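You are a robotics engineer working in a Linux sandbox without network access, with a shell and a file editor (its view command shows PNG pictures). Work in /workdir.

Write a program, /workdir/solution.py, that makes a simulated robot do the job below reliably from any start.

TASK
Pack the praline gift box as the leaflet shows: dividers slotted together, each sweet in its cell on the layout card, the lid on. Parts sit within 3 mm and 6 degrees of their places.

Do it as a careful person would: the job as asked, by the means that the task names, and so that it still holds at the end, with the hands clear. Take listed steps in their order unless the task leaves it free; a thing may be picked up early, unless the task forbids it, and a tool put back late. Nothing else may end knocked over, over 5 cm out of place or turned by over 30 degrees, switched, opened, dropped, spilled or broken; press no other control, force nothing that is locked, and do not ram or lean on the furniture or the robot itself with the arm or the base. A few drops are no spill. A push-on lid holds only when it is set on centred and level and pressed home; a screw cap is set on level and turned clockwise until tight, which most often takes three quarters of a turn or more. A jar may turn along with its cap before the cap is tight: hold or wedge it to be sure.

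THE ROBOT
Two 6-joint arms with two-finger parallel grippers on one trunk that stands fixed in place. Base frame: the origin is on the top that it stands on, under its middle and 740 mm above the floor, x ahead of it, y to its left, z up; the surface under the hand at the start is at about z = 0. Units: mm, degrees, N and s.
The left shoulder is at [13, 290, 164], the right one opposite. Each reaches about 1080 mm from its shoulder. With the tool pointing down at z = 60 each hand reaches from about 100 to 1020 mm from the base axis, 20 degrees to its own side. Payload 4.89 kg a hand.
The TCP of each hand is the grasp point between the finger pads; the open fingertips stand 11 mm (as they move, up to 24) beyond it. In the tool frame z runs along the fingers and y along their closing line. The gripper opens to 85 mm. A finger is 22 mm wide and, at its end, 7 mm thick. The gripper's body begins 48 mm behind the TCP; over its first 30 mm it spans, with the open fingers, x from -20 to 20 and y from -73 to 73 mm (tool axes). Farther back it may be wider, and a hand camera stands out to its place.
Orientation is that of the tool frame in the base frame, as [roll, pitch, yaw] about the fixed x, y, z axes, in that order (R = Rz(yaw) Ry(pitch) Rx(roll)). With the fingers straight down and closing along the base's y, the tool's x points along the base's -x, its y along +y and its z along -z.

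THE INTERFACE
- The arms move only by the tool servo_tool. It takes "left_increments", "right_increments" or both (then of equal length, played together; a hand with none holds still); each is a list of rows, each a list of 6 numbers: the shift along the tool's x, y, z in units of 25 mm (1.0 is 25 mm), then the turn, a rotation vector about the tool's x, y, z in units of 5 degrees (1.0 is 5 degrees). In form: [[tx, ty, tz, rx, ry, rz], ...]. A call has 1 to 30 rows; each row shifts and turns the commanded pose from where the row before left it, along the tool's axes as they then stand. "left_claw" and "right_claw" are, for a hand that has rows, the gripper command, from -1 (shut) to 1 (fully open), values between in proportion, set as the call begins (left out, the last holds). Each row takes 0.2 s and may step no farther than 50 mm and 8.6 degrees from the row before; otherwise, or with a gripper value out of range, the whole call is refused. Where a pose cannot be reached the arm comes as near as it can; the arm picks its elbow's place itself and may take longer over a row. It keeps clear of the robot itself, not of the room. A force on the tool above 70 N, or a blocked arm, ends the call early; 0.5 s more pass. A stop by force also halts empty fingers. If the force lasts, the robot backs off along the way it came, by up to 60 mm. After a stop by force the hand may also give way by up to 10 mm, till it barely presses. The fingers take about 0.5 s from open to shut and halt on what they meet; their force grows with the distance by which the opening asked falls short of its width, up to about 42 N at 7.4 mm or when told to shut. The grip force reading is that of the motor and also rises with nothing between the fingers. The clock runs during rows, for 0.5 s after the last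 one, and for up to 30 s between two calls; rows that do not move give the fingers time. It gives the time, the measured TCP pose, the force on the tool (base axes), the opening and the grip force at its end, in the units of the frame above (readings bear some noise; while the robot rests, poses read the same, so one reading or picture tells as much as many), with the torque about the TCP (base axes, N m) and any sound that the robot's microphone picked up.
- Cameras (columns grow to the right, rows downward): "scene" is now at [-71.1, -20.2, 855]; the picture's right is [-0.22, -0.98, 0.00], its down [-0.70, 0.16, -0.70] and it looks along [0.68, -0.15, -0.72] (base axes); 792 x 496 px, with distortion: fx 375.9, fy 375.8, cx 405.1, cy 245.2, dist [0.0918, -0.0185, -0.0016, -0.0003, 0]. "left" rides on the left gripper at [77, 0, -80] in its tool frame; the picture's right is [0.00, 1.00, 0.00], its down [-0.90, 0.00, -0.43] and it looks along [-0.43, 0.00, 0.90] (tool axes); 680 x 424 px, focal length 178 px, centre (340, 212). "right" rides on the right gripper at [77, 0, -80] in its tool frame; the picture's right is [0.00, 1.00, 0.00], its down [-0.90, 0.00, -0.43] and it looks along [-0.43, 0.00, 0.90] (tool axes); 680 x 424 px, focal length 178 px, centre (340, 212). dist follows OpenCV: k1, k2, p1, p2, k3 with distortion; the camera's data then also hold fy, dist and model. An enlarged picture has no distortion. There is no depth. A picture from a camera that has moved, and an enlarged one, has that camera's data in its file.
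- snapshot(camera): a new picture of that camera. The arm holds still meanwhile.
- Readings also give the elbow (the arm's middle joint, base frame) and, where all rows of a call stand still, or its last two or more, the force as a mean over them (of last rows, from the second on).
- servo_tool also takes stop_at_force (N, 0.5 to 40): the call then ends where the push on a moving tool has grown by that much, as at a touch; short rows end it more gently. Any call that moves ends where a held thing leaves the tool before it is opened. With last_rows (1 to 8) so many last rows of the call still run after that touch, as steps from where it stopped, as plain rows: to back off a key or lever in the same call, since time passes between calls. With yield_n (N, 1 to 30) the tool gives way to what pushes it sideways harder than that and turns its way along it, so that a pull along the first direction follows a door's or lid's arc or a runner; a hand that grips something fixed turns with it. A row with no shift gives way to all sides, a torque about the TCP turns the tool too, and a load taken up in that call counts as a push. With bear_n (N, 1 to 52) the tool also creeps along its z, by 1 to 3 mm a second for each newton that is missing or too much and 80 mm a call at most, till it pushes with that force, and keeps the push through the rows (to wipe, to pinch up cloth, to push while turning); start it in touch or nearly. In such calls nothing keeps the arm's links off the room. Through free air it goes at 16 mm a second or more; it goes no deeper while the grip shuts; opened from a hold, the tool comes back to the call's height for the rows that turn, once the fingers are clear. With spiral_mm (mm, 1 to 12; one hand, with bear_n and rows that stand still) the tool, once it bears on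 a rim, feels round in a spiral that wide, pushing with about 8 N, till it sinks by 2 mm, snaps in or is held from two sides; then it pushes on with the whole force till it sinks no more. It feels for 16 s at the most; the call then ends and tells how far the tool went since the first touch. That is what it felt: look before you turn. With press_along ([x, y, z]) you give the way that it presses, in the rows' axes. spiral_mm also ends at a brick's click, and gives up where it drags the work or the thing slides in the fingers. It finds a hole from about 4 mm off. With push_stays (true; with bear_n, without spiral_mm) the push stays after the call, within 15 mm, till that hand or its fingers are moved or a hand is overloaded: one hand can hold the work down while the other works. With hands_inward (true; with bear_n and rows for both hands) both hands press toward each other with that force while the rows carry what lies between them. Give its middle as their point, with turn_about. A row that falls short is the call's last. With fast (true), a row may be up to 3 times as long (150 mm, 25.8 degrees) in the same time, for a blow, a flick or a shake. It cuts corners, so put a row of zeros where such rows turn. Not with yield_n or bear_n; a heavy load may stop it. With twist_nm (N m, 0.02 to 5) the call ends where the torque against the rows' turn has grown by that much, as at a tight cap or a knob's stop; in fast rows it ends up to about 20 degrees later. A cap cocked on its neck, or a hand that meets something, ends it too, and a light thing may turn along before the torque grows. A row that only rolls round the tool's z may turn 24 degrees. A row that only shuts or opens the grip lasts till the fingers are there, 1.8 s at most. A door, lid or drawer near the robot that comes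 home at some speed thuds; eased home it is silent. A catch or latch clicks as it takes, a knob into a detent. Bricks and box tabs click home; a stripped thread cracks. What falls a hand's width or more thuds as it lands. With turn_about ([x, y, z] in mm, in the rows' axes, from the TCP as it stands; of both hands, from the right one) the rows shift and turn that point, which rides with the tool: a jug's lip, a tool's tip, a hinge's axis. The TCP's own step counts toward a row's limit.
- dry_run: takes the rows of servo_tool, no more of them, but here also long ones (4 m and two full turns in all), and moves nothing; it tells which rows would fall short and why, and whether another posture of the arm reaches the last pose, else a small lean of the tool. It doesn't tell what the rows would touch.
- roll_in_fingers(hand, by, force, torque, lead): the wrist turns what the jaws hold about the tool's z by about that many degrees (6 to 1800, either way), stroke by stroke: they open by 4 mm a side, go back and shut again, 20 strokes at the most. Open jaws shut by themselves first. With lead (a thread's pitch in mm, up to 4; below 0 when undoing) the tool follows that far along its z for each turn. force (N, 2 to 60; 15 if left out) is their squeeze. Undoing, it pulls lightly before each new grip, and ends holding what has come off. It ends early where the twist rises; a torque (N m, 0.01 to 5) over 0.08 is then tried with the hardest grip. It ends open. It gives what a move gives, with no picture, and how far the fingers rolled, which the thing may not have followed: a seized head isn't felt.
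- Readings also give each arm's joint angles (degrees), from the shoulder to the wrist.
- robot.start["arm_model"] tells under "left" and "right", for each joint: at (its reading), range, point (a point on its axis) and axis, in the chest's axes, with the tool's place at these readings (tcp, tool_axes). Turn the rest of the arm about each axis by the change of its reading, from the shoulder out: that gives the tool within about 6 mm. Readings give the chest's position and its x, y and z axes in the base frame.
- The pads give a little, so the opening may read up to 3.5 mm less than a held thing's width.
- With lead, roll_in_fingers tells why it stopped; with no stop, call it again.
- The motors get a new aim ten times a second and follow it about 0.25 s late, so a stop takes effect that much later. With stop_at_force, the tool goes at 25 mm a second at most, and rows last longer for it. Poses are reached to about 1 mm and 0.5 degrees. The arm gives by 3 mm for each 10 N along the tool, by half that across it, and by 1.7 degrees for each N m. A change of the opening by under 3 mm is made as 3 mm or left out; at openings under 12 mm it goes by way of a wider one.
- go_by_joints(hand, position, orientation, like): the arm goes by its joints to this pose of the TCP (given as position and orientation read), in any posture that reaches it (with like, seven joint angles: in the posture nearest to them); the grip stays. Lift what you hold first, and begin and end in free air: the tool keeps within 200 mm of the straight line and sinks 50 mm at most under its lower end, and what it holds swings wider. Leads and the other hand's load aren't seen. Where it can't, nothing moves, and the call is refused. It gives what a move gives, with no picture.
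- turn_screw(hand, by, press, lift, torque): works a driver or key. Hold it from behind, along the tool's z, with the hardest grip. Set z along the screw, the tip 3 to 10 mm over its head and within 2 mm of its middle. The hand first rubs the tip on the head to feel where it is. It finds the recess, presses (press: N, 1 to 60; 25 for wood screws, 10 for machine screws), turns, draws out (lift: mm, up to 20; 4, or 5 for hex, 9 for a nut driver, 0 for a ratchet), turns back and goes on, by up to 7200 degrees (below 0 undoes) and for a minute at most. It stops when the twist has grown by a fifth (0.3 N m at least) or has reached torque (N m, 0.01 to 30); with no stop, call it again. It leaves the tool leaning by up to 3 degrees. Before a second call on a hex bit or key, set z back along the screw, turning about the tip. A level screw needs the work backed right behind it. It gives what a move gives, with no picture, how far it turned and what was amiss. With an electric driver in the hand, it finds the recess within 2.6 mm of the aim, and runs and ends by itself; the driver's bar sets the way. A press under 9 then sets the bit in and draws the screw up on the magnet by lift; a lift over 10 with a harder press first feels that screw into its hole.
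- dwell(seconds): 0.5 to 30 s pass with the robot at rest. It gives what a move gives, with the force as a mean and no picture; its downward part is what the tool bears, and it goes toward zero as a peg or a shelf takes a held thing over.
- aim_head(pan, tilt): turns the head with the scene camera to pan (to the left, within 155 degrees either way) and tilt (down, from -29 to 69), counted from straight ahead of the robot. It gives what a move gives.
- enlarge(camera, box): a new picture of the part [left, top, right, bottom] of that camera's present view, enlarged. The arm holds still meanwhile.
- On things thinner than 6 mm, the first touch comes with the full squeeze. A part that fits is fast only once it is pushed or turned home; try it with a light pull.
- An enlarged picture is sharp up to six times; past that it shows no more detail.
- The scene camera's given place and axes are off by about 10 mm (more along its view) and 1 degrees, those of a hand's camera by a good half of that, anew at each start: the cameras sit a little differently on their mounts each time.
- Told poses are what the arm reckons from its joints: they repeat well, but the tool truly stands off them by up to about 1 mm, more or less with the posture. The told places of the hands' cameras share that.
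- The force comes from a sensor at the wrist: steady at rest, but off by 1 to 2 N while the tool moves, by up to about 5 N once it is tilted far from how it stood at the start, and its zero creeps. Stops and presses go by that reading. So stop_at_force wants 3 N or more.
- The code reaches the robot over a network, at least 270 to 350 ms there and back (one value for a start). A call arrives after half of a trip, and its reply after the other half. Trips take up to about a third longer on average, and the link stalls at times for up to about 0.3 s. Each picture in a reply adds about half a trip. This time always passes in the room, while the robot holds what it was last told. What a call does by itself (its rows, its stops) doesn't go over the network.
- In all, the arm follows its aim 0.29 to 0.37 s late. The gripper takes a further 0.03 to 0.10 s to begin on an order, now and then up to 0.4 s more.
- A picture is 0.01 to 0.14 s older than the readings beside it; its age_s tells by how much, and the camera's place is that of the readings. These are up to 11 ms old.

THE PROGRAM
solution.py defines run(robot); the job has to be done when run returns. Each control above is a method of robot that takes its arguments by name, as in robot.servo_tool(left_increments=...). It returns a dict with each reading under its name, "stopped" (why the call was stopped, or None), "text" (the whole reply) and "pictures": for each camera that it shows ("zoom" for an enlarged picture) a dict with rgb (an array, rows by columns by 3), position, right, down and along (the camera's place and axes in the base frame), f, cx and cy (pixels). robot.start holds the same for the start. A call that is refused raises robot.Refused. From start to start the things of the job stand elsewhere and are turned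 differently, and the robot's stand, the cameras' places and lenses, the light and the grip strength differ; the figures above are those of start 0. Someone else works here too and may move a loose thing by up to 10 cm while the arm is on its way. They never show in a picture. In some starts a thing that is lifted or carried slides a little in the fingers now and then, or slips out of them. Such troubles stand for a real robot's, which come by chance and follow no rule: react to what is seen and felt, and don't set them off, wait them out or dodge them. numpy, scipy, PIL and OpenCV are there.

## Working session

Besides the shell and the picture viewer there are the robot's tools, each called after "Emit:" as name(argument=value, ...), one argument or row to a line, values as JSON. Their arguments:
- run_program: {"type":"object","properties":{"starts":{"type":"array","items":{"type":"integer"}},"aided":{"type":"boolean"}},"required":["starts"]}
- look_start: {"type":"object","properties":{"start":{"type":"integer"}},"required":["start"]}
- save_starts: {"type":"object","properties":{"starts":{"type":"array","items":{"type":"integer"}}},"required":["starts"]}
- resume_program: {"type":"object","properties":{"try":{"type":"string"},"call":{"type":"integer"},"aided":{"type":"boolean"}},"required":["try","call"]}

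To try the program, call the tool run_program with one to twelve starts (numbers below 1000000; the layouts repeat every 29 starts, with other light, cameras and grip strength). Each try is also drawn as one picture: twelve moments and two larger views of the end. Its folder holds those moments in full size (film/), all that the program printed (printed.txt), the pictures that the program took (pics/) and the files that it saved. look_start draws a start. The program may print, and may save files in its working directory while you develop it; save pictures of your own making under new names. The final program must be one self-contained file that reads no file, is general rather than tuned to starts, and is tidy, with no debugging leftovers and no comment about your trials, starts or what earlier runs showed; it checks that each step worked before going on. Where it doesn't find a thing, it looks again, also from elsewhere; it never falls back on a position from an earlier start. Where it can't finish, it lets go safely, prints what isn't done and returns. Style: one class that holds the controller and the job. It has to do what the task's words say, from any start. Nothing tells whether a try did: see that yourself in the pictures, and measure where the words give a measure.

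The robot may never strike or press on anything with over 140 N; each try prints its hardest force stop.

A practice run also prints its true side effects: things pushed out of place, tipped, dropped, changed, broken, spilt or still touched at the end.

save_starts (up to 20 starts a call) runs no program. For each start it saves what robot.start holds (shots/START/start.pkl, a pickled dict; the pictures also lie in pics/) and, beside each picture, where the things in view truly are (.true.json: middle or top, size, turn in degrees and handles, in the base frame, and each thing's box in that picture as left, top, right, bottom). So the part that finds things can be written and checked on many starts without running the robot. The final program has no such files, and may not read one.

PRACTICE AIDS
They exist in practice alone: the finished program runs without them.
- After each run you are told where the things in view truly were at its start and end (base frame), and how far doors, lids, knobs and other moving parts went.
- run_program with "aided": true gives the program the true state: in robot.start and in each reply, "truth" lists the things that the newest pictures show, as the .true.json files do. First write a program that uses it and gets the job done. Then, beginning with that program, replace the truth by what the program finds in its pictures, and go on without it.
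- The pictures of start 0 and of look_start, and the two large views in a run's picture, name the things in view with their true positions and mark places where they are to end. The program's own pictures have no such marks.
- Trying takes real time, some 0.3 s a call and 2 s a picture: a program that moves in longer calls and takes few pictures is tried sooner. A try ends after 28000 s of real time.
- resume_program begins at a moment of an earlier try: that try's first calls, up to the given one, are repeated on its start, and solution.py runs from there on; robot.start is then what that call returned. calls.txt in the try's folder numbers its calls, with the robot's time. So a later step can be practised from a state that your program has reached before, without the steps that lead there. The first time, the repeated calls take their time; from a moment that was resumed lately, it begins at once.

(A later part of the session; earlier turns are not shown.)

Emit:
run_program(
  starts=[1,3,6,0,2,5],
  aided=true,
)

```text
start 1: the program ran to its end; ended at 1071 s after 519 calls; force stops 0; side effects: none; picture: runs/025_start1/film.png
truly, at the start (base frame, mm): gift box middle [761.0, -202.0, 11.0], turned 85.0 degrees; long divider middle [728.0, -415.0, 15.0], turned 90.0 degrees; short divider middle [816.0, -415.0, 15.0], turned 90.0 degrees; long divider middle [684.0, -415.0, 15.0], turned 90.0 degrees; short divider middle [772.0, -415.0, 15.0], turned 90.0 degrees; dark praline middle [686.0, 36.0, 16.0], turned 90.0 degrees; white praline middle [748.0, -18.0, 15.0], turned 90.0 degrees; raspberry praline middle [682.0, 98.0, 16.0], turned 89.0 degrees; pistachio praline middle [733.0, 92.0, 15.0], turned 105.0 degrees; foiled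 praline middle [681.0, -33.0, 16.0], turned 72.0 degrees; blueberry praline middle [735.0, 37.0, 15.0], turned 93.0 degrees; marzipan bar middle [796.0, 15.0, 15.0], turned 98.0 degrees; ribboned lid middle [790.0, -634.0, 26.0], turned 85.0 degrees; layout card middle [482.0, -425.0, 89.0], turned 70.0 degrees; praline leaflet middle [530.0, -67.0, 133.0], turned 91.0 degrees
truly, at the end (base frame, mm): gift box middle [762.0, -198.0, 11.0], turned 84.0 degrees; long divider middle [786.0, -200.0, 16.0], turned 84.0 degrees; short divider middle [751.0, -176.0, 16.0], turned 174.0 degrees; long divider middle [744.0, -196.0, 16.0], turned 84.0 degrees; short divider middle [747.0, -217.0, 16.0], turned 174.0 degrees; dark praline middle [718.0, -237.0, 19.0], turned 92.0 degrees; white praline middle [747.0, 1.0, 15.0], turned -179.0 degrees; raspberry praline middle [682.0, 98.0, 16.0], turned 89.0 degrees; pistachio praline middle [733.0, 92.0, 15.0], turned 105.0 degrees; foiled praline middle [681.0, -33.0, 16.0], turned 72.0 degrees; blueberry praline middle [735.0, 37.0, 15.0], turned 93.0 degrees; marzipan bar middle [796.0, 15.0, 15.0], turned 98.0 degrees; ribboned lid middle [790.0, -634.0, 26.0], turned 85.0 degrees; praline leaflet middle [530.0, -67.0, 133.0], turned 91.0 degrees
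Trying again: stopped in row 2 (right hand): the held thing left the tool; the commanded pose is now the measured one.
Trying again: stopped in row 7 (right hand): the held thing left the tool; the commanded pose is now the measured one.
Trying again: the long divider did not go all the way down.
Trying again: the fingers met something over the short divider.
Trying again: the short divider did not go all the way down.
Trying again: stopped in row 3 (right hand): the held thing left the tool; the commanded pose is now the measured one.
Trying again: stopped in row 4 (right hand): the held thing left the tool; the commanded pose is now the measured one.
Trying again: could not measure the white praline.
Trying again: could not measure the white praline.
Trying again: could not measure the white praline.
Trying again: could not measure the white praline.
Gave up: the white praline would not go into its place. Not packed: white praline, raspberry praline, pistachio praline, foiled praline, blueberry praline, marzipan bar, lid.
calls 519 pics 185 cpu 174 wall 1048

start 3: the program ran to its end; ended at 678 s after 339 calls; force stops 0; side effects: none; picture: runs/025_start3/film.png
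truly, at the start (base frame, mm): gift box middle [363.0, 52.0, 11.0], turned -88.0 degrees; long divider middle [372.0, 265.0, 15.0], turned -90.0 degrees; short divider middle [284.0, 265.0, 15.0], turned -90.0 degrees; long divider middle [416.0, 265.0, 15.0], turned -90.0 degrees; short divider middle [328.0, 265.0, 15.0], turned -90.0 degrees; dark praline middle [415.0, -176.0, 16.0], turned -90.0 degrees; white praline middle [363.0, -139.0, 15.0], turned -88.0 degrees; raspberry praline middle [413.0, -230.0, 16.0], turned -99.0 degrees; pistachio praline middle [360.0, -242.0, 15.0], turned -65.0 degrees; foiled praline middle [410.0, -110.0, 16.0], turned -89.0 degrees; blueberry praline middle [365.0, -186.0, 15.0], turned -100.0 degrees; marzipan bar middle [300.0, -167.0, 15.0], turned -93.0 degrees; ribboned lid middle [299.0, 455.0, 26.0], turned -115.0 degrees; praline leaflet middle [605.0, -25.0, 133.0], turned -95.0 degrees; layout card middle [520.0, 438.0, 89.0], turned -98.0 degrees
truly, at the end (base frame, mm): gift box middle [364.0, 52.0, 11.0], turned -88.0 degrees; long divider middle [339.0, -9.0, 30.0], turned -88.0 degrees; short divider middle [284.0, 265.0, 15.0], turned -90.0 degrees; long divider middle [382.0, 53.0, 16.0], turned -88.0 degrees; short divider middle [328.0, 265.0, 15.0], turned -90.0 degrees; dark praline middle [415.0, -176.0, 16.0], turned -90.0 degrees; white praline middle [363.0, -139.0, 15.0], turned -88.0 degrees; raspberry praline middle [413.0, -230.0, 16.0], turned -99.0 degrees; pistachio praline middle [360.0, -242.0, 15.0], turned -65.0 degrees; foiled praline middle [410.0, -110.0, 16.0], turned -89.0 degrees; blueberry praline middle [365.0, -186.0, 15.0], turned -100.0 degrees; marzipan bar middle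 [300.0, -167.0, 15.0], turned -93.0 degrees; ribboned lid middle [299.0, 455.0, 26.0], turned -115.0 degrees; praline leaflet middle [605.0, -25.0, 133.0], turned -95.0 degrees
Trying again: stopped in row 3 (left hand): the held thing left the tool; the commanded pose is now the measured one.
Trying again: the long divider has moved.
Trying again: the long divider did not go all the way down.
Trying again: could not find the long divider.
Trying again: the fingers met something over the long divider.
Gave up: the long divider would not go into its place. Not packed: long divider, short divider, short divider, dark praline, white praline, raspberry praline, pistachio praline, foiled praline, blueberry praline, marzipan bar, lid.
calls 339 pics 140 cpu 165 wall 747

start 6: the program ran to its end; ended at 482 s after 251 calls; force stops 0; side effects: none; picture: runs/025_start6/film.png
truly, at the start (base frame, mm): gift box middle [732.0, 390.0, 11.0], turned 135.0 degrees; long divider middle [879.0, 221.0, 15.0], turned 135.0 degrees; short divider middle [941.0, 283.0, 15.0], turned 135.0 degrees; long divider middle [848.0, 190.0, 15.0], turned 135.0 degrees; short divider middle [910.0, 252.0, 15.0], turned 135.0 degrees; dark praline middle [534.0, 505.0, 16.0], turned 135.0 degrees; white praline middle [605.0, 509.0, 15.0], turned 134.0 degrees; raspberry praline middle [492.0, 547.0, 16.0], turned 141.0 degrees; pistachio praline middle [535.0, 569.0, 15.0], turned 138.0 degrees; foiled praline middle [575.0, 463.0, 16.0], turned 138.0 degrees; blueberry praline middle [580.0, 551.0, 15.0], turned 135.0 degrees; marzipan bar middle [614.0, 578.0, 15.0], turned 132.0 degrees; ribboned lid middle [1010.0, 85.0, 26.0], turned 162.0 degrees;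 praline leaflet middle [476.0, 327.0, 133.0], turned 129.0 degrees; layout card middle [782.0, 27.0, 89.0], turned 140.0 degrees
truly, at the end (base frame, mm): gift box middle [732.0, 390.0, 11.0], turned 134.0 degrees; long divider middle [749.0, 406.0, 16.0], turned 134.0 degrees; short divider middle [708.0, 395.0, 16.0], turned -136.0 degrees; long divider middle [719.0, 377.0, 16.0], turned 134.0 degrees; short divider middle [737.0, 365.0, 16.0], turned -136.0 degrees; dark praline middle [732.0, 332.0, 19.0], turned 134.0 degrees; white praline middle [702.0, 359.0, 18.0], turned 135.0 degrees; raspberry praline middle [492.0, 547.0, 16.0], turned 141.0 degrees; pistachio praline middle [535.0, 569.0, 15.0], turned 138.0 degrees; foiled praline middle [575.0, 463.0, 16.0], turned 138.0 degrees; blueberry praline middle [580.0, 551.0, 15.0], turned 135.0 degrees; marzipan bar middle [614.0, 578.0, 15.0], turned 132.0 degrees; ribboned lid middle [1010.0, 85.0, 26.0], turned 162.0 degrees; praline leaflet middle [476.0, 327.0, 133.0], turned 129.0 degrees; layout card middle [782.0, 27.0, 89.0], turned 140.0 degrees; stamp body middle [530.0, -601.0, 37.0], turned -45.0 degrees
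Trying again: the fingers met something over the white praline.
Trying again: the fingers met something over the white praline.
Trying again: the fingers met something over the white praline.
Trying again: the fingers met something over the white praline.
Gave up: the white praline would not go into its place. Not packed: white praline, raspberry praline, pistachio praline, foiled praline, blueberry praline, marzipan bar, lid.
calls 251 pics 86 cpu 79 wall 522

start 0: the program ran to its end; ended at 477 s after 260 calls; force stops 0; side effects: none; picture: runs/025_start0/film.png
truly, at the start (base frame, mm): gift box middle [755.0, -205.0, 11.0], turned 90.0 degrees; long divider middle [728.0, -415.0, 15.0], turned 90.0 degrees; short divider middle [816.0, -415.0, 15.0], turned 90.0 degrees; long divider middle [684.0, -415.0, 15.0], turned 90.0 degrees; short divider middle [772.0, -415.0, 15.0], turned 90.0 degrees; dark praline middle [691.0, 30.0, 16.0], turned 83.0 degrees; white praline middle [753.0, -21.0, 15.0], turned 103.0 degrees; raspberry praline middle [682.0, 82.0, 16.0], turned 94.0 degrees; pistachio praline middle [754.0, 78.0, 15.0], turned 86.0 degrees; foiled praline middle [697.0, -20.0, 16.0], turned 94.0 degrees; blueberry praline middle [737.0, 30.0, 15.0], turned 93.0 degrees; marzipan bar middle [806.0, 41.0, 15.0], turned 91.0 degrees; ribboned lid middle [762.0, -580.0, 26.0], turned 97.0 degrees; layout card middle [556.0, -572.0, 89.0], turned 67.0 degrees; praline leaflet middle [513.0, -65.0, 133.0], turned 89.0 degrees
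truly, at the end (base frame, mm): gift box middle [755.0, -205.0, 11.0], turned 90.0 degrees; long divider middle [728.0, -415.0, 15.0], turned 90.0 degrees; short divider middle [816.0, -415.0, 15.0], turned 90.0 degrees; long divider middle [684.0, -426.0, 19.0], turned 90.0 degrees; short divider middle [772.0, -415.0, 15.0], turned 90.0 degrees; dark praline middle [691.0, 30.0, 16.0], turned 83.0 degrees; white praline middle [753.0, -21.0, 15.0], turned 103.0 degrees; raspberry praline middle [682.0, 82.0, 16.0], turned 94.0 degrees; pistachio praline middle [754.0, 78.0, 15.0], turned 86.0 degrees; foiled praline middle [697.0, -20.0, 16.0], turned 94.0 degrees; blueberry praline middle [737.0, 30.0, 15.0], turned 93.0 degrees; marzipan bar middle [806.0, 41.0, 15.0], turned 91.0 degrees; ribboned lid middle [762.0, -580.0, 26.0], turned 97.0 degrees; layout card middle [556.0, -572.0, 89.0], turned 67.0 degrees; praline leaflet middle [513.0, -65.0, 133.0], turned 89.0 degrees
Trying again: the long divider did not go all the way down.
Trying again: the fingers missed the long divider.
Trying again: the fingers missed the long divider.
Trying again: the fingers missed the long divider.
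Trying again: the fingers missed the long divider.
Gave up: the long divider would not go into its place. Not packed: long divider, long divider, short divider, short divider, dark praline, white praline, raspberry praline, pistachio praline, foiled praline, blueberry praline, marzipan bar, lid.
calls 260 pics 78 cpu 74 wall 530

start 2: the program ran to its end; ended at 635 s after 311 calls; force stops 0; side effects: none; picture: runs/025_start2/film.png
truly, at the start (base frame, mm): gift box middle [765.0, -201.0, 11.0], turned 91.0 degrees; long divider middle [728.0, -415.0, 15.0], turned 90.0 degrees; short divider middle [816.0, -415.0, 15.0], turned 90.0 degrees; long divider middle [684.0, -415.0, 15.0], turned 90.0 degrees; short divider middle [772.0, -415.0, 15.0], turned 90.0 degrees; dark praline middle [690.0, 24.0, 16.0], turned 88.0 degrees; white praline middle [734.0, -18.0, 15.0], turned 97.0 degrees; raspberry praline middle [761.0, 76.0, 16.0], turned 97.0 degrees; pistachio praline middle [809.0, 103.0, 15.0], turned 90.0 degrees; foiled praline middle [692.0, -29.0, 16.0], turned 90.0 degrees; blueberry praline middle [759.0, 27.0, 15.0], turned 84.0 degrees; marzipan bar middle [809.0, 23.0, 15.0], turned 93.0 degrees; ribboned lid middle [743.0, -599.0, 26.0], turned 81.0 degrees; praline leaflet middle [490.0, -60.0, 133.0], turned 93.0 degrees; layout card middle [559.0, -468.0, 89.0], turned 103.0 degrees
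truly, at the end (base frame, mm): gift box middle [765.0, -201.0, 11.0], turned 91.0 degrees; long divider middle [728.0, -415.0, 15.0], turned 90.0 degrees; short divider middle [816.0, -415.0, 15.0], turned 90.0 degrees; long divider middle [678.0, -444.0, 22.0], turned 90.0 degrees; short divider middle [772.0, -415.0, 15.0], turned 90.0 degrees; dark praline middle [690.0, 24.0, 16.0], turned 88.0 degrees; white praline middle [734.0, -18.0, 15.0], turned 97.0 degrees; raspberry praline middle [761.0, 76.0, 16.0], turned 97.0 degrees; pistachio praline middle [809.0, 103.0, 15.0], turned 90.0 degrees; foiled praline middle [692.0, -29.0, 16.0], turned 90.0 degrees; blueberry praline middle [759.0, 27.0, 15.0], turned 84.0 degrees; marzipan bar middle [809.0, 23.0, 15.0], turned 93.0 degrees; ribboned lid middle [743.0, -599.0, 26.0], turned 81.0 degrees; layout card middle [559.0, -468.0, 89.0], turned 103.0 degrees
Trying again: the long divider did not go all the way down.
Trying again: the long divider did not go all the way down.
Trying again: could not measure the long divider.
Trying again: could not measure the long divider.
Trying again: could not measure the long divider.
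Gave up: the long divider would not go into its place. Not packed: long divider, long divider, short divider, short divider, dark praline, white praline, raspberry praline, pistachio praline, foiled praline, blueberry praline, marzipan bar, lid.
calls 311 pics 115 cpu 137 wall 720

start 5: the program ran to its end; ended at 917 s after 371 calls; force stops 0; side effects: none; picture: runs/025_start5/film.png
truly, at the start (base frame, mm): gift box middle [357.0, 86.0, 11.0], turned -84.0 degrees; long divider middle [372.0, 315.0, 15.0], turned -90.0 degrees; short divider middle [284.0, 315.0, 15.0], turned -90.0 degrees; long divider middle [416.0, 315.0, 15.0], turned -90.0 degrees; short divider middle [328.0, 315.0, 15.0], turned -90.0 degrees; dark praline middle [418.0, -130.0, 16.0], turned -99.0 degrees; white praline middle [354.0, -82.0, 15.0], turned -76.0 degrees; raspberry praline middle [417.0, -191.0, 16.0], turned -94.0 degrees; pistachio praline middle [325.0, -188.0, 15.0], turned -87.0 degrees; foiled praline middle [419.0, -81.0, 16.0], turned -98.0 degrees; blueberry praline middle [322.0, -128.0, 15.0], turned -92.0 degrees; marzipan bar middle [277.0, -149.0, 15.0], turned -90.0 degrees; ribboned lid middle [282.0, 506.0, 26.0], turned -76.0 degrees; praline leaflet middle [615.0, 17.0, 133.0], turned -90.0 degrees; layout card middle [605.0, 427.0, 89.0], turned -106.0 degrees
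truly, at the end (base frame, mm): gift box middle [357.0, 86.0, 11.0], turned -84.0 degrees; long divider middle [372.0, 315.0, 15.0], turned -90.0 degrees; short divider middle [284.0, 315.0, 15.0], turned -90.0 degrees; long divider middle [416.0, 315.0, 15.0], turned -90.0 degrees; short divider middle [328.0, 315.0, 15.0], turned -90.0 degrees; dark praline middle [418.0, -130.0, 16.0], turned -99.0 degrees; white praline middle [354.0, -82.0, 15.0], turned -76.0 degrees; raspberry praline middle [417.0, -191.0, 16.0], turned -94.0 degrees; pistachio praline middle [325.0, -188.0, 15.0], turned -87.0 degrees; foiled praline middle [419.0, -81.0, 16.0], turned -98.0 degrees; blueberry praline middle [322.0, -128.0, 15.0], turned -92.0 degrees; marzipan bar middle [277.0, -149.0, 15.0], turned -90.0 degrees; ribboned lid middle [282.0, 506.0, 26.0], turned -76.0 degrees; praline leaflet middle [615.0, 17.0, 133.0], turned -90.0 degrees; layout card middle [605.0, 427.0, 89.0], turned -106.0 degrees
Trying again: could not measure the long divider.
Trying again: could not measure the long divider.
Trying again: could not measure the long divider.
Trying again: could not measure the long divider.
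Trying again: could not measure the long divider.
Gave up: the long divider would not go into its place. Not packed: long divider, long divider, short divider, short divider, dark praline, white praline, raspberry praline, pistachio praline, foiled praline, blueberry praline, marzipan bar, lid.
calls 371 pics 261 cpu 354 wall 969
```

```bash
cd /workdir; cat > dev/tr.sh <<'EOF'
#!/bin/bash
# tr.sh RUN  -> compact trace
for r in /workdir/runs/$1*; do echo "#### $r"; sed -n '/mount/p;/=====/,$p' $r/trace.txt | sed -e 's/  */ /g; s/\[ /[/g; s/ \]/]/g; s/<run_path>.Trouble: //; s/the commanded pose is now the measured one//; s/ divider/D/; s/ praline//; s/measure/m/' | cut -c1-${2:-150}; done
EOF
chmod +x dev/tr.sh; dev/tr.sh 025_start0 | head -60; dev/tr.sh 025_start2 | head -40;  dev/tr.sh 025_start5 | head -12
```

```text
#### /workdir/runs/025_start0
[28 #15] mount [-0.47 2.61 7.22 0.28 0.17 0.33] table -1.05
[60 #40] ===== longD
[63 #41] recog longD 0.61 err [1.1 0.3 -1.1 0.]
[63 #41] m longD 1 True 0.85 moved [-0.8 -0.1 0. -0.] err [0.3 0.1 -1.1 -0.]
[63 #41] grip longD [0. 0. 34.] lean 0 room 44
[66 #42] m longD 2 True 0.61 moved [0.2 0.1 1. -0.1] err [0.5 0.3 -0. -0.1]
[68 #42] lower 16.4 -> 16.2 [-0.2, -0.2, 0.0]
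[69 #42] gap 0 -> 2.0 35.3
[73 #43] m box 1 True 0.95 moved [-0.2 0.3 0. 0.] err [-0.4 0.8 -1.1 -0.1]
[73 #43] inhand 2.0 35.9 0.97 slid [1.4 0.1 0. -0. 0. 0.] err [0.5 0.2 0.7 -0.6] -> err [1.9 0.1 0.7 -0.6]
[75 #44] m box 1 True 0.96 moved [0. -0.3 0. 0.] err [-0.4 0.5 -1.1 -0.1]
[75 #44] inhand 2.0 35.3 0.92 slid [1.1 -0. -0. -0. -0. 0.] err [1.6 0.1 0.9 -0.1] -> err [2.8 0.2 0.9 -0.1]
[77 #45] m box 1 True 0.97 moved [0.2 0.2 0. -0.] err [-0.2 0.6 -1.1 -0.1]
[77 #45] inhand 2.0 36.0 0.92 slid [1. 0. 0. 0. 0. 0.] err [2.9 0.5 0.8 -0.1] -> err [3.9 0.5 0.8 -0.1]
[79 #46] m box 1 True 0.97 moved [-0.1 0. 0. -0.] err [-0.3 0.7 -1.1 -0.1]
[79 #46] inhand 2.0 35.8 0.96 slid [-3.8 -0. 0. -0. 0. -0.] err [4. 0.7 0.7 -0.1] -> err [0.2 0.7 0.7 -0.1]
[81 #47] m box 1 True 0.95 moved [0.1 -0. 0. 0.] err [-0.2 0.6 -1.1 -0.1]
[81 #47] inhand 2.0 35.9 0.98 slid [1.1 0. 0. -0. -0. -0.] err [-0. 0.6 0.3 -0.1] -> err [1.1 0.5 0.3 -0.1]
[83 #48] m box 1 True 0.96 moved [-0.2 0.2 0. 0.] err [-0.4 0.8 -1.1 -0.1]
[83 #48] inhand 2.0 35.8 0.96 slid [1.2 -0. 0. -0. -0. -0.] err [0.6 -0. 0.2 -0.1] -> err [1.8 -0. 0.2 -0.1]
[86 #49] m box 1 True 0.97 moved [-0.1 -0.2 0. -0.] err [-0.5 0.6 -1.1 -0.1]
[86 #49] inhand 2.0 35.5 0.93 slid [0.8 0. 0. 0. 0. -0.] err [1.7 0.5 0.6 -0.5] -> err [2.6 0.5 0.6 -0.5]
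[91 #50] m box 1 True 0.98 moved [0.2 0.2 0. 0.] err [-0.3 0.7 -1.1 -0.1]
[91 #50] inhand 2.0 36.3 0.92 slid [0.8 0. 0. 0. -0. 0.] err [2.9 0.5 -0.2 -0.1] -> err [3.8 0.5 -0.2 -0.1]
[92 #50] set_down off [0.4 -0. 22.6 0. -0. -0.]
[93 #50] lower 25.6 -> 8.5 [-0.6, -0.2, 1.5]
[96 #51] m box 1 True 0.98 moved [-0. 0.1 0. -0.] err [-0.3 0.8 -1.1 -0.1]
[96 #51] inhand 2.0 35.8 0.96 slid [-3.9 -0. 0. -0. 0. 0.] err [3.6 0.8 1.2 -0.1] TILT 1 -> err [-0.4 0.8 1.2 -0.1] TILT 1
[98 #52] m box 1 True 0.95 moved [0. -0.2 0. -0.] err [-0.3 0.6 -1.1 -0.1]
[98 #52] inhand 2.0 35.6 0.99 slid [1.3 -0. 0. 0. -0. -0.] err [-0.3 0.4 1.1 -0.1] TILT 1 -> err [0.9 0.4 1.1 -0.1] TILT 1
[101 #53] m box 1 True 0.96 moved [0.1 -0.1 0. -0.] err [-0.2 0.5 -1.1 -0.2]
[101 #53] inhand 2.0 35.5 0.96 slid [0.8 -0. -0. 0. 0. -0.] err [1.1 -0.3 0.9 -0.2] TILT 1 -> err [1.9 -0.3 0.9 -0.2] TILT 1
[103 #54] m box 1 True 0.96 moved [-0.1 0.3 0. 0.] err [-0.3 0.8 -1.1 -0.1]
[103 #54] inhand 2.0 35.6 0.93 slid [1.1 0. -0. 0. -0. -0.] err [1.8 0.2 0.9 -0.2] TILT 1 -> err [2.8 0.1 0.9 -0.2] TILT 1
[107 #55] m box 1 True 0.98 moved [-0. -0.2 0. 0.] err [-0.3 0.6 -1.1 -0.1]
[107 #55] inhand 2.0 36.0 0.94 slid [1.5 0. 0. -0. 0. -0.] err [3.2 0.7 0.8 -0.2] TILT 1 -> err [4.7 0.6 0.8 -0.2] TILT 1
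[109 #56] m box 1 True 0.97 moved [0.1 -0. 0. -0.] err [-0.3 0.5 -1.1 -0.1]
[109 #56] inhand 2.0 35.8 0.96 slid [-4.6 -0.1 0. 0. -0. 0.] err [4.7 -0.2 0.9 -0.2] TILT 1 -> err [0.1 -0.1 1. -0.2] TILT 1
[111 #57] m box 1 True 0.95 moved [-0.1 0.1 0. -0.] err [-0.4 0.6 -1.1 -0.1]
[111 #57] inhand 2.0 35.5 0.97 slid [1.2 0. -0. 0. 0. 0.] err [-0.2 -0.1 0.9 -0.2] TILT 1 -> err [1. -0.1 0.9 -0.2] TILT 1
[114 #58] m box 1 True 0.95 moved [0. 0.1 0. 0.] err [-0.4 0.7 -1.1 -0.1]
[114 #58] inhand 2.0 36.0 0.95 slid [1. -0. 0. 0. 0. -0.] err [0.7 0.5 1.3 -0.2] TILT 1 -> err [1.7 0.6 1.3 -0.2] TILT 1
[118 #58] set_down off [-0.1 0.2 23. -0. 0. -0.]
[119 #58] lower 26.0 -> 8.9 [-0.8, 0.6, 2.9]
[122 #59] m box 1 True 0.98 moved [0.3 0. 0. -0.] err [-0.1 0.7 -1.1 -0.1]
[122 #59] inhand 2.0 35.3 0.93 slid [1. 0. -0. -0. 0. 0.] err [3. 0.6 0.8 0.1] -> err [4. 0.6 0.9 0.1]
[127 #60] m box 1 True 0.97 moved [-0.3 -0.1 0. 0.] err [-0.5 0.6 -1.1 -0.1]
[127 #60] inhand 2.0 35.4 0.93 slid [0.8 0. 0. 0. 0. -0.] err [2.7 0.5 0.9 0.] TILT 1 -> err [3.5 0.5 0.9 0.] TILT 1
[130 #61] m box 1 True 0.97 moved [0.1 -0.1 0. 0.] err [-0.4 0.5 -1.1 -0.1]
[130 #61] inhand 2.0 35.9 0.97 slid [-4. -0. 0. 0. -0. -0.] err [3.7 -0.2 0.9 -0.1] TILT 1 -> err [-0.3 -0.2 0.9 -0.1] TILT 1
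[134 #62] m box 1 True 0.95 moved [-0. -0.1 0. -0.] err [-0.4 0.4 -1.1 -0.1]
[134 #62] inhand 2.0 36.4 0.98 slid [1.2 0. 0. 0. -0. -0.] err [-0.2 0.3 1.6 -0.] TILT 1 -> err [1. 0.3 1.6 -0.] TILT 1
[136 #63] m box 1 True 0.95 moved [0.1 0.3 0. 0.] err [-0.2 0.7 -1.1 -0.1]
[136 #63] inhand 2.0 35.4 0.99 slid [0.5 -0. 0. -0. -0. -0.] err [1.3 0.8 0.7 -0.] TILT 1 -> err [1.8 0.8 0.7 -0.] TILT 1
[141 #64] m box 1 True 0.96 moved [0. -0. 0. 0.] err [-0.2 0.7 -1.1 -0.1]
[141 #64] inhand 2.0 35.8 0.92 slid [0.4 0. 0. 0. 0. -0.] err [1.9 0.6 1.9 -0.2] TILT 1 -> err [2.3 0.6 1.9 -0.2] TILT 1
[141 #64] set_down off [0.5 -0. 22.9 -0. 0.1 -0.1]
[142 #64] lower 25.9 -> 8.9 [-0.5, 0.4, 1.3]
[145 #65] m box 1 True 0.96 moved [-0.1 0. 0. -0.] err [-0.3 0.7 -1.1 -0.1]
#### /workdir/runs/025_start2
[37 #20] mount [-7.55 -2.09 8.36 -0.44 -0.76 0.57] table -0.22
[68 #44] ===== longD
[70 #45] recog longD 0.64 err [0.7 -0.3 -0.2 0.3]
[70 #45] m longD 1 True 0.96 moved [-0.6 -0.2 0. -0.3] err [0.1 -0.5 -0.2 0.]
[70 #45] grip longD [0. 0. 34.] lean 0 room 34
[72 #46] m longD 2 True 0.96 moved [0.4 -0.1 2.4 0.1] err [0.5 -0.6 2.2 0.2]
[75 #46] lower 16.2 -> 16.2 [-0.1, -0.1, 0.1]
[76 #46] gap 0 -> 1.9 21.0
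[80 #47] m box 1 True 0.97 moved [-0.3 0.1 0. 0.] err [-0.2 -0.7 -0.2 -0.4]
[80 #47] inhand 1.9 21.2 0.51 slid [5.7 1.3 0. -0. 0. 0.] err [0.5 -0.4 2.3 0.3] TILT 1 -> err [6.2 -1.7 2.3 0.3] TILT 1
[86 #48] m box 1 True 1.00 moved [0.1 0. 0. -0.] err [-0.1 -0.7 -0.2 -0.4]
[86 #48] inhand 1.9 21.1 0.49 slid [4. 0. 0. -0. 0. 0.] err [6.6 -2. 2.6 -0.2] -> err [10.6 -2.1 2.6 -0.2]
[89 #49] m box 1 True 1.00 moved [-0. -0.1 0. 0.] err [-0.1 -0.7 -0.2 -0.4]
[89 #49] inhand 1.9 21.1 0.53 slid [3.4 -0. 0. -0. 0. 0.] err [10. -2. 2.8 -0.3] -> err [13.4 -2. 2.8 -0.3]
[91 #50] m box 1 True 1.00 moved [-0.1 0.1 0. 0.] err [-0.2 -0.6 -0.2 -0.4]
[91 #50] inhand 1.9 20.9 0.45 slid [-2.3 0.1 0. 0. -0. 0.] err [13.4 -2.2 2.6 -0.3] -> err [11.1 -2.2 2.6 -0.3]
[93 #51] m box 1 True 1.00 moved [0.3 -0.1 0. -0.] err [0.1 -0.7 -0.2 -0.4]
[93 #51] inhand 1.9 21.0 0.49 slid [0.3 -0. 0. -0. 0. -0.] err [11.4 -2.3 2.6 -0.3] -> err [11.7 -2.3 2.6 -0.3]
[99 #52] m box 1 True 1.00 moved [-0.2 -0. 0. 0.] err [-0.1 -0.7 -0.2 -0.4]
[99 #52] inhand 1.9 21.0 0.50 slid [3.6 -0.1 0. 0. 0. -0.] err [11.5 -1.7 2.2 0.5] -> err [15.1 -1.6 2.2 0.5]
[101 #53] m box 1 True 1.00 moved [-0.1 0.1 0. -0.] err [-0.3 -0.7 -0.2 -0.4]
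[101 #53] inhand 1.9 20.8 0.41 slid [11.6 0. 0. -0. 0. -0.] err [15.1 -1.5 2.3 0.5] -> err [15.1 -1.5 2.3 0.5]
[101 #53] set_down off [-0.5 0.2 22.5 0.1 -0.1 -0.2]
[102 #53] lower 25.5 -> 6.1 [-0.4, -0.2, 0.7]
[105 #54] m box 1 True 1.00 moved [0.4 0.1 0. 0.] err [0.1 -0.5 -0.2 -0.4]
[105 #54] inhand 1.9 21.2 0.49 slid [-0.3 0. 0. -0. -0. 0.] err [15.6 -1.4 2.3 0.4] -> err [15.3 -1.4 2.3 0.4]
[105 #54] set_down off [0.4 0.1 23.5 0.1 0. -0.2]
[106 #54] lower 26.5 -> 8.2 [-0.1, 0.0, -0.3]
[109 #55] m box 1 True 1.00 moved [-0.3 -0.2 0. 0.] err [-0.3 -0.7 -0.2 -0.4]
[109 #55] inhand 1.9 20.5 0.50 slid [-0.2 0. -0. -0. -0. 0.] err [15.2 -1.8 3.3 -0.2] TILT 1 -> err [15. -1.8 3.3 -0.2] TILT 1
[109 #55] set_down off [0.4 0.2 23.5 0.2 -0.3 0.1]
[110 #55] lower 26.5 -> 8.7 [0.4, 0.0, -0.3]
[113 #56] m box 1 True 1.00 moved [0.2 0.1 0. -0.] err [-0.1 -0.5 -0.2 -0.4]
[113 #56] inhand 1.9 21.4 0.49 slid [0.4 -0. 0. -0. 0. -0.] err [14.7 -1.9 3.3 -0.3] TILT 1 -> err [15.1 -1.8 3.3 -0.3] TILT 1
[113 #56] set_down off [0.4 -0. 23.6 -0.2 -0.2 0.1]
[114 #56] lower 26.6 -> 9.4 [0.1, -0.2, 0.8]
[117 #57] m box 1 True 1.00 moved [-0.1 -0.3 0. 0.] err [-0.2 -0.8 -0.2 -0.4]
[117 #57] inhand 1.9 21.0 0.46 slid [0.4 -0. 0. -0. 0. -0.] err [15.5 -2.3 4.8 0.6] TILT 3 -> err [15.9 -2.3 4.8 0.6] TILT 3
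[121 #58] m box 1 True 1.00 moved [0. 0.1 0. 0.] err [-0.2 -0.7 -0.2 -0.4]
#### /workdir/runs/025_start5
[28 #15] mount [3.84 2.96 -1.87 0.23 0.31 -0.15] table -0.02
[61 #41] ===== longD
[63 #42] recog longD 0.46 err [0.3 -0.2 -0. 0.3]
[65 #43] spot longD 0.60 err [-0.1 0.2 -0. 0.7]; 0.59 err [-1.6 0.3 -0. 0.7]
[66 #44] recog longD 0.54 err [-0.1 0.3 -0. 0.7]
[67 #45] recog longD 0.54 err [-0.1 0.3 -0. 0.7]
[68 #46] recog longD 0.54 err [-0.1 0.2 -0. 0.7]
[70 #47] spot longD 0.58 err [-0.5 -0.2 -0. 0.7]; 0.57 err [-1.6 -0.1 -0. 0.7]
[71 #48] recog longD 0.53 err [-0.5 -0.2 -0. 0.7]
[72 #49] recog longD 0.53 err [-0.5 -0.1 -0. 0.7]
[73 #50] recog longD 0.53 err [-0.5 -0.1 -0. 0.7]
```

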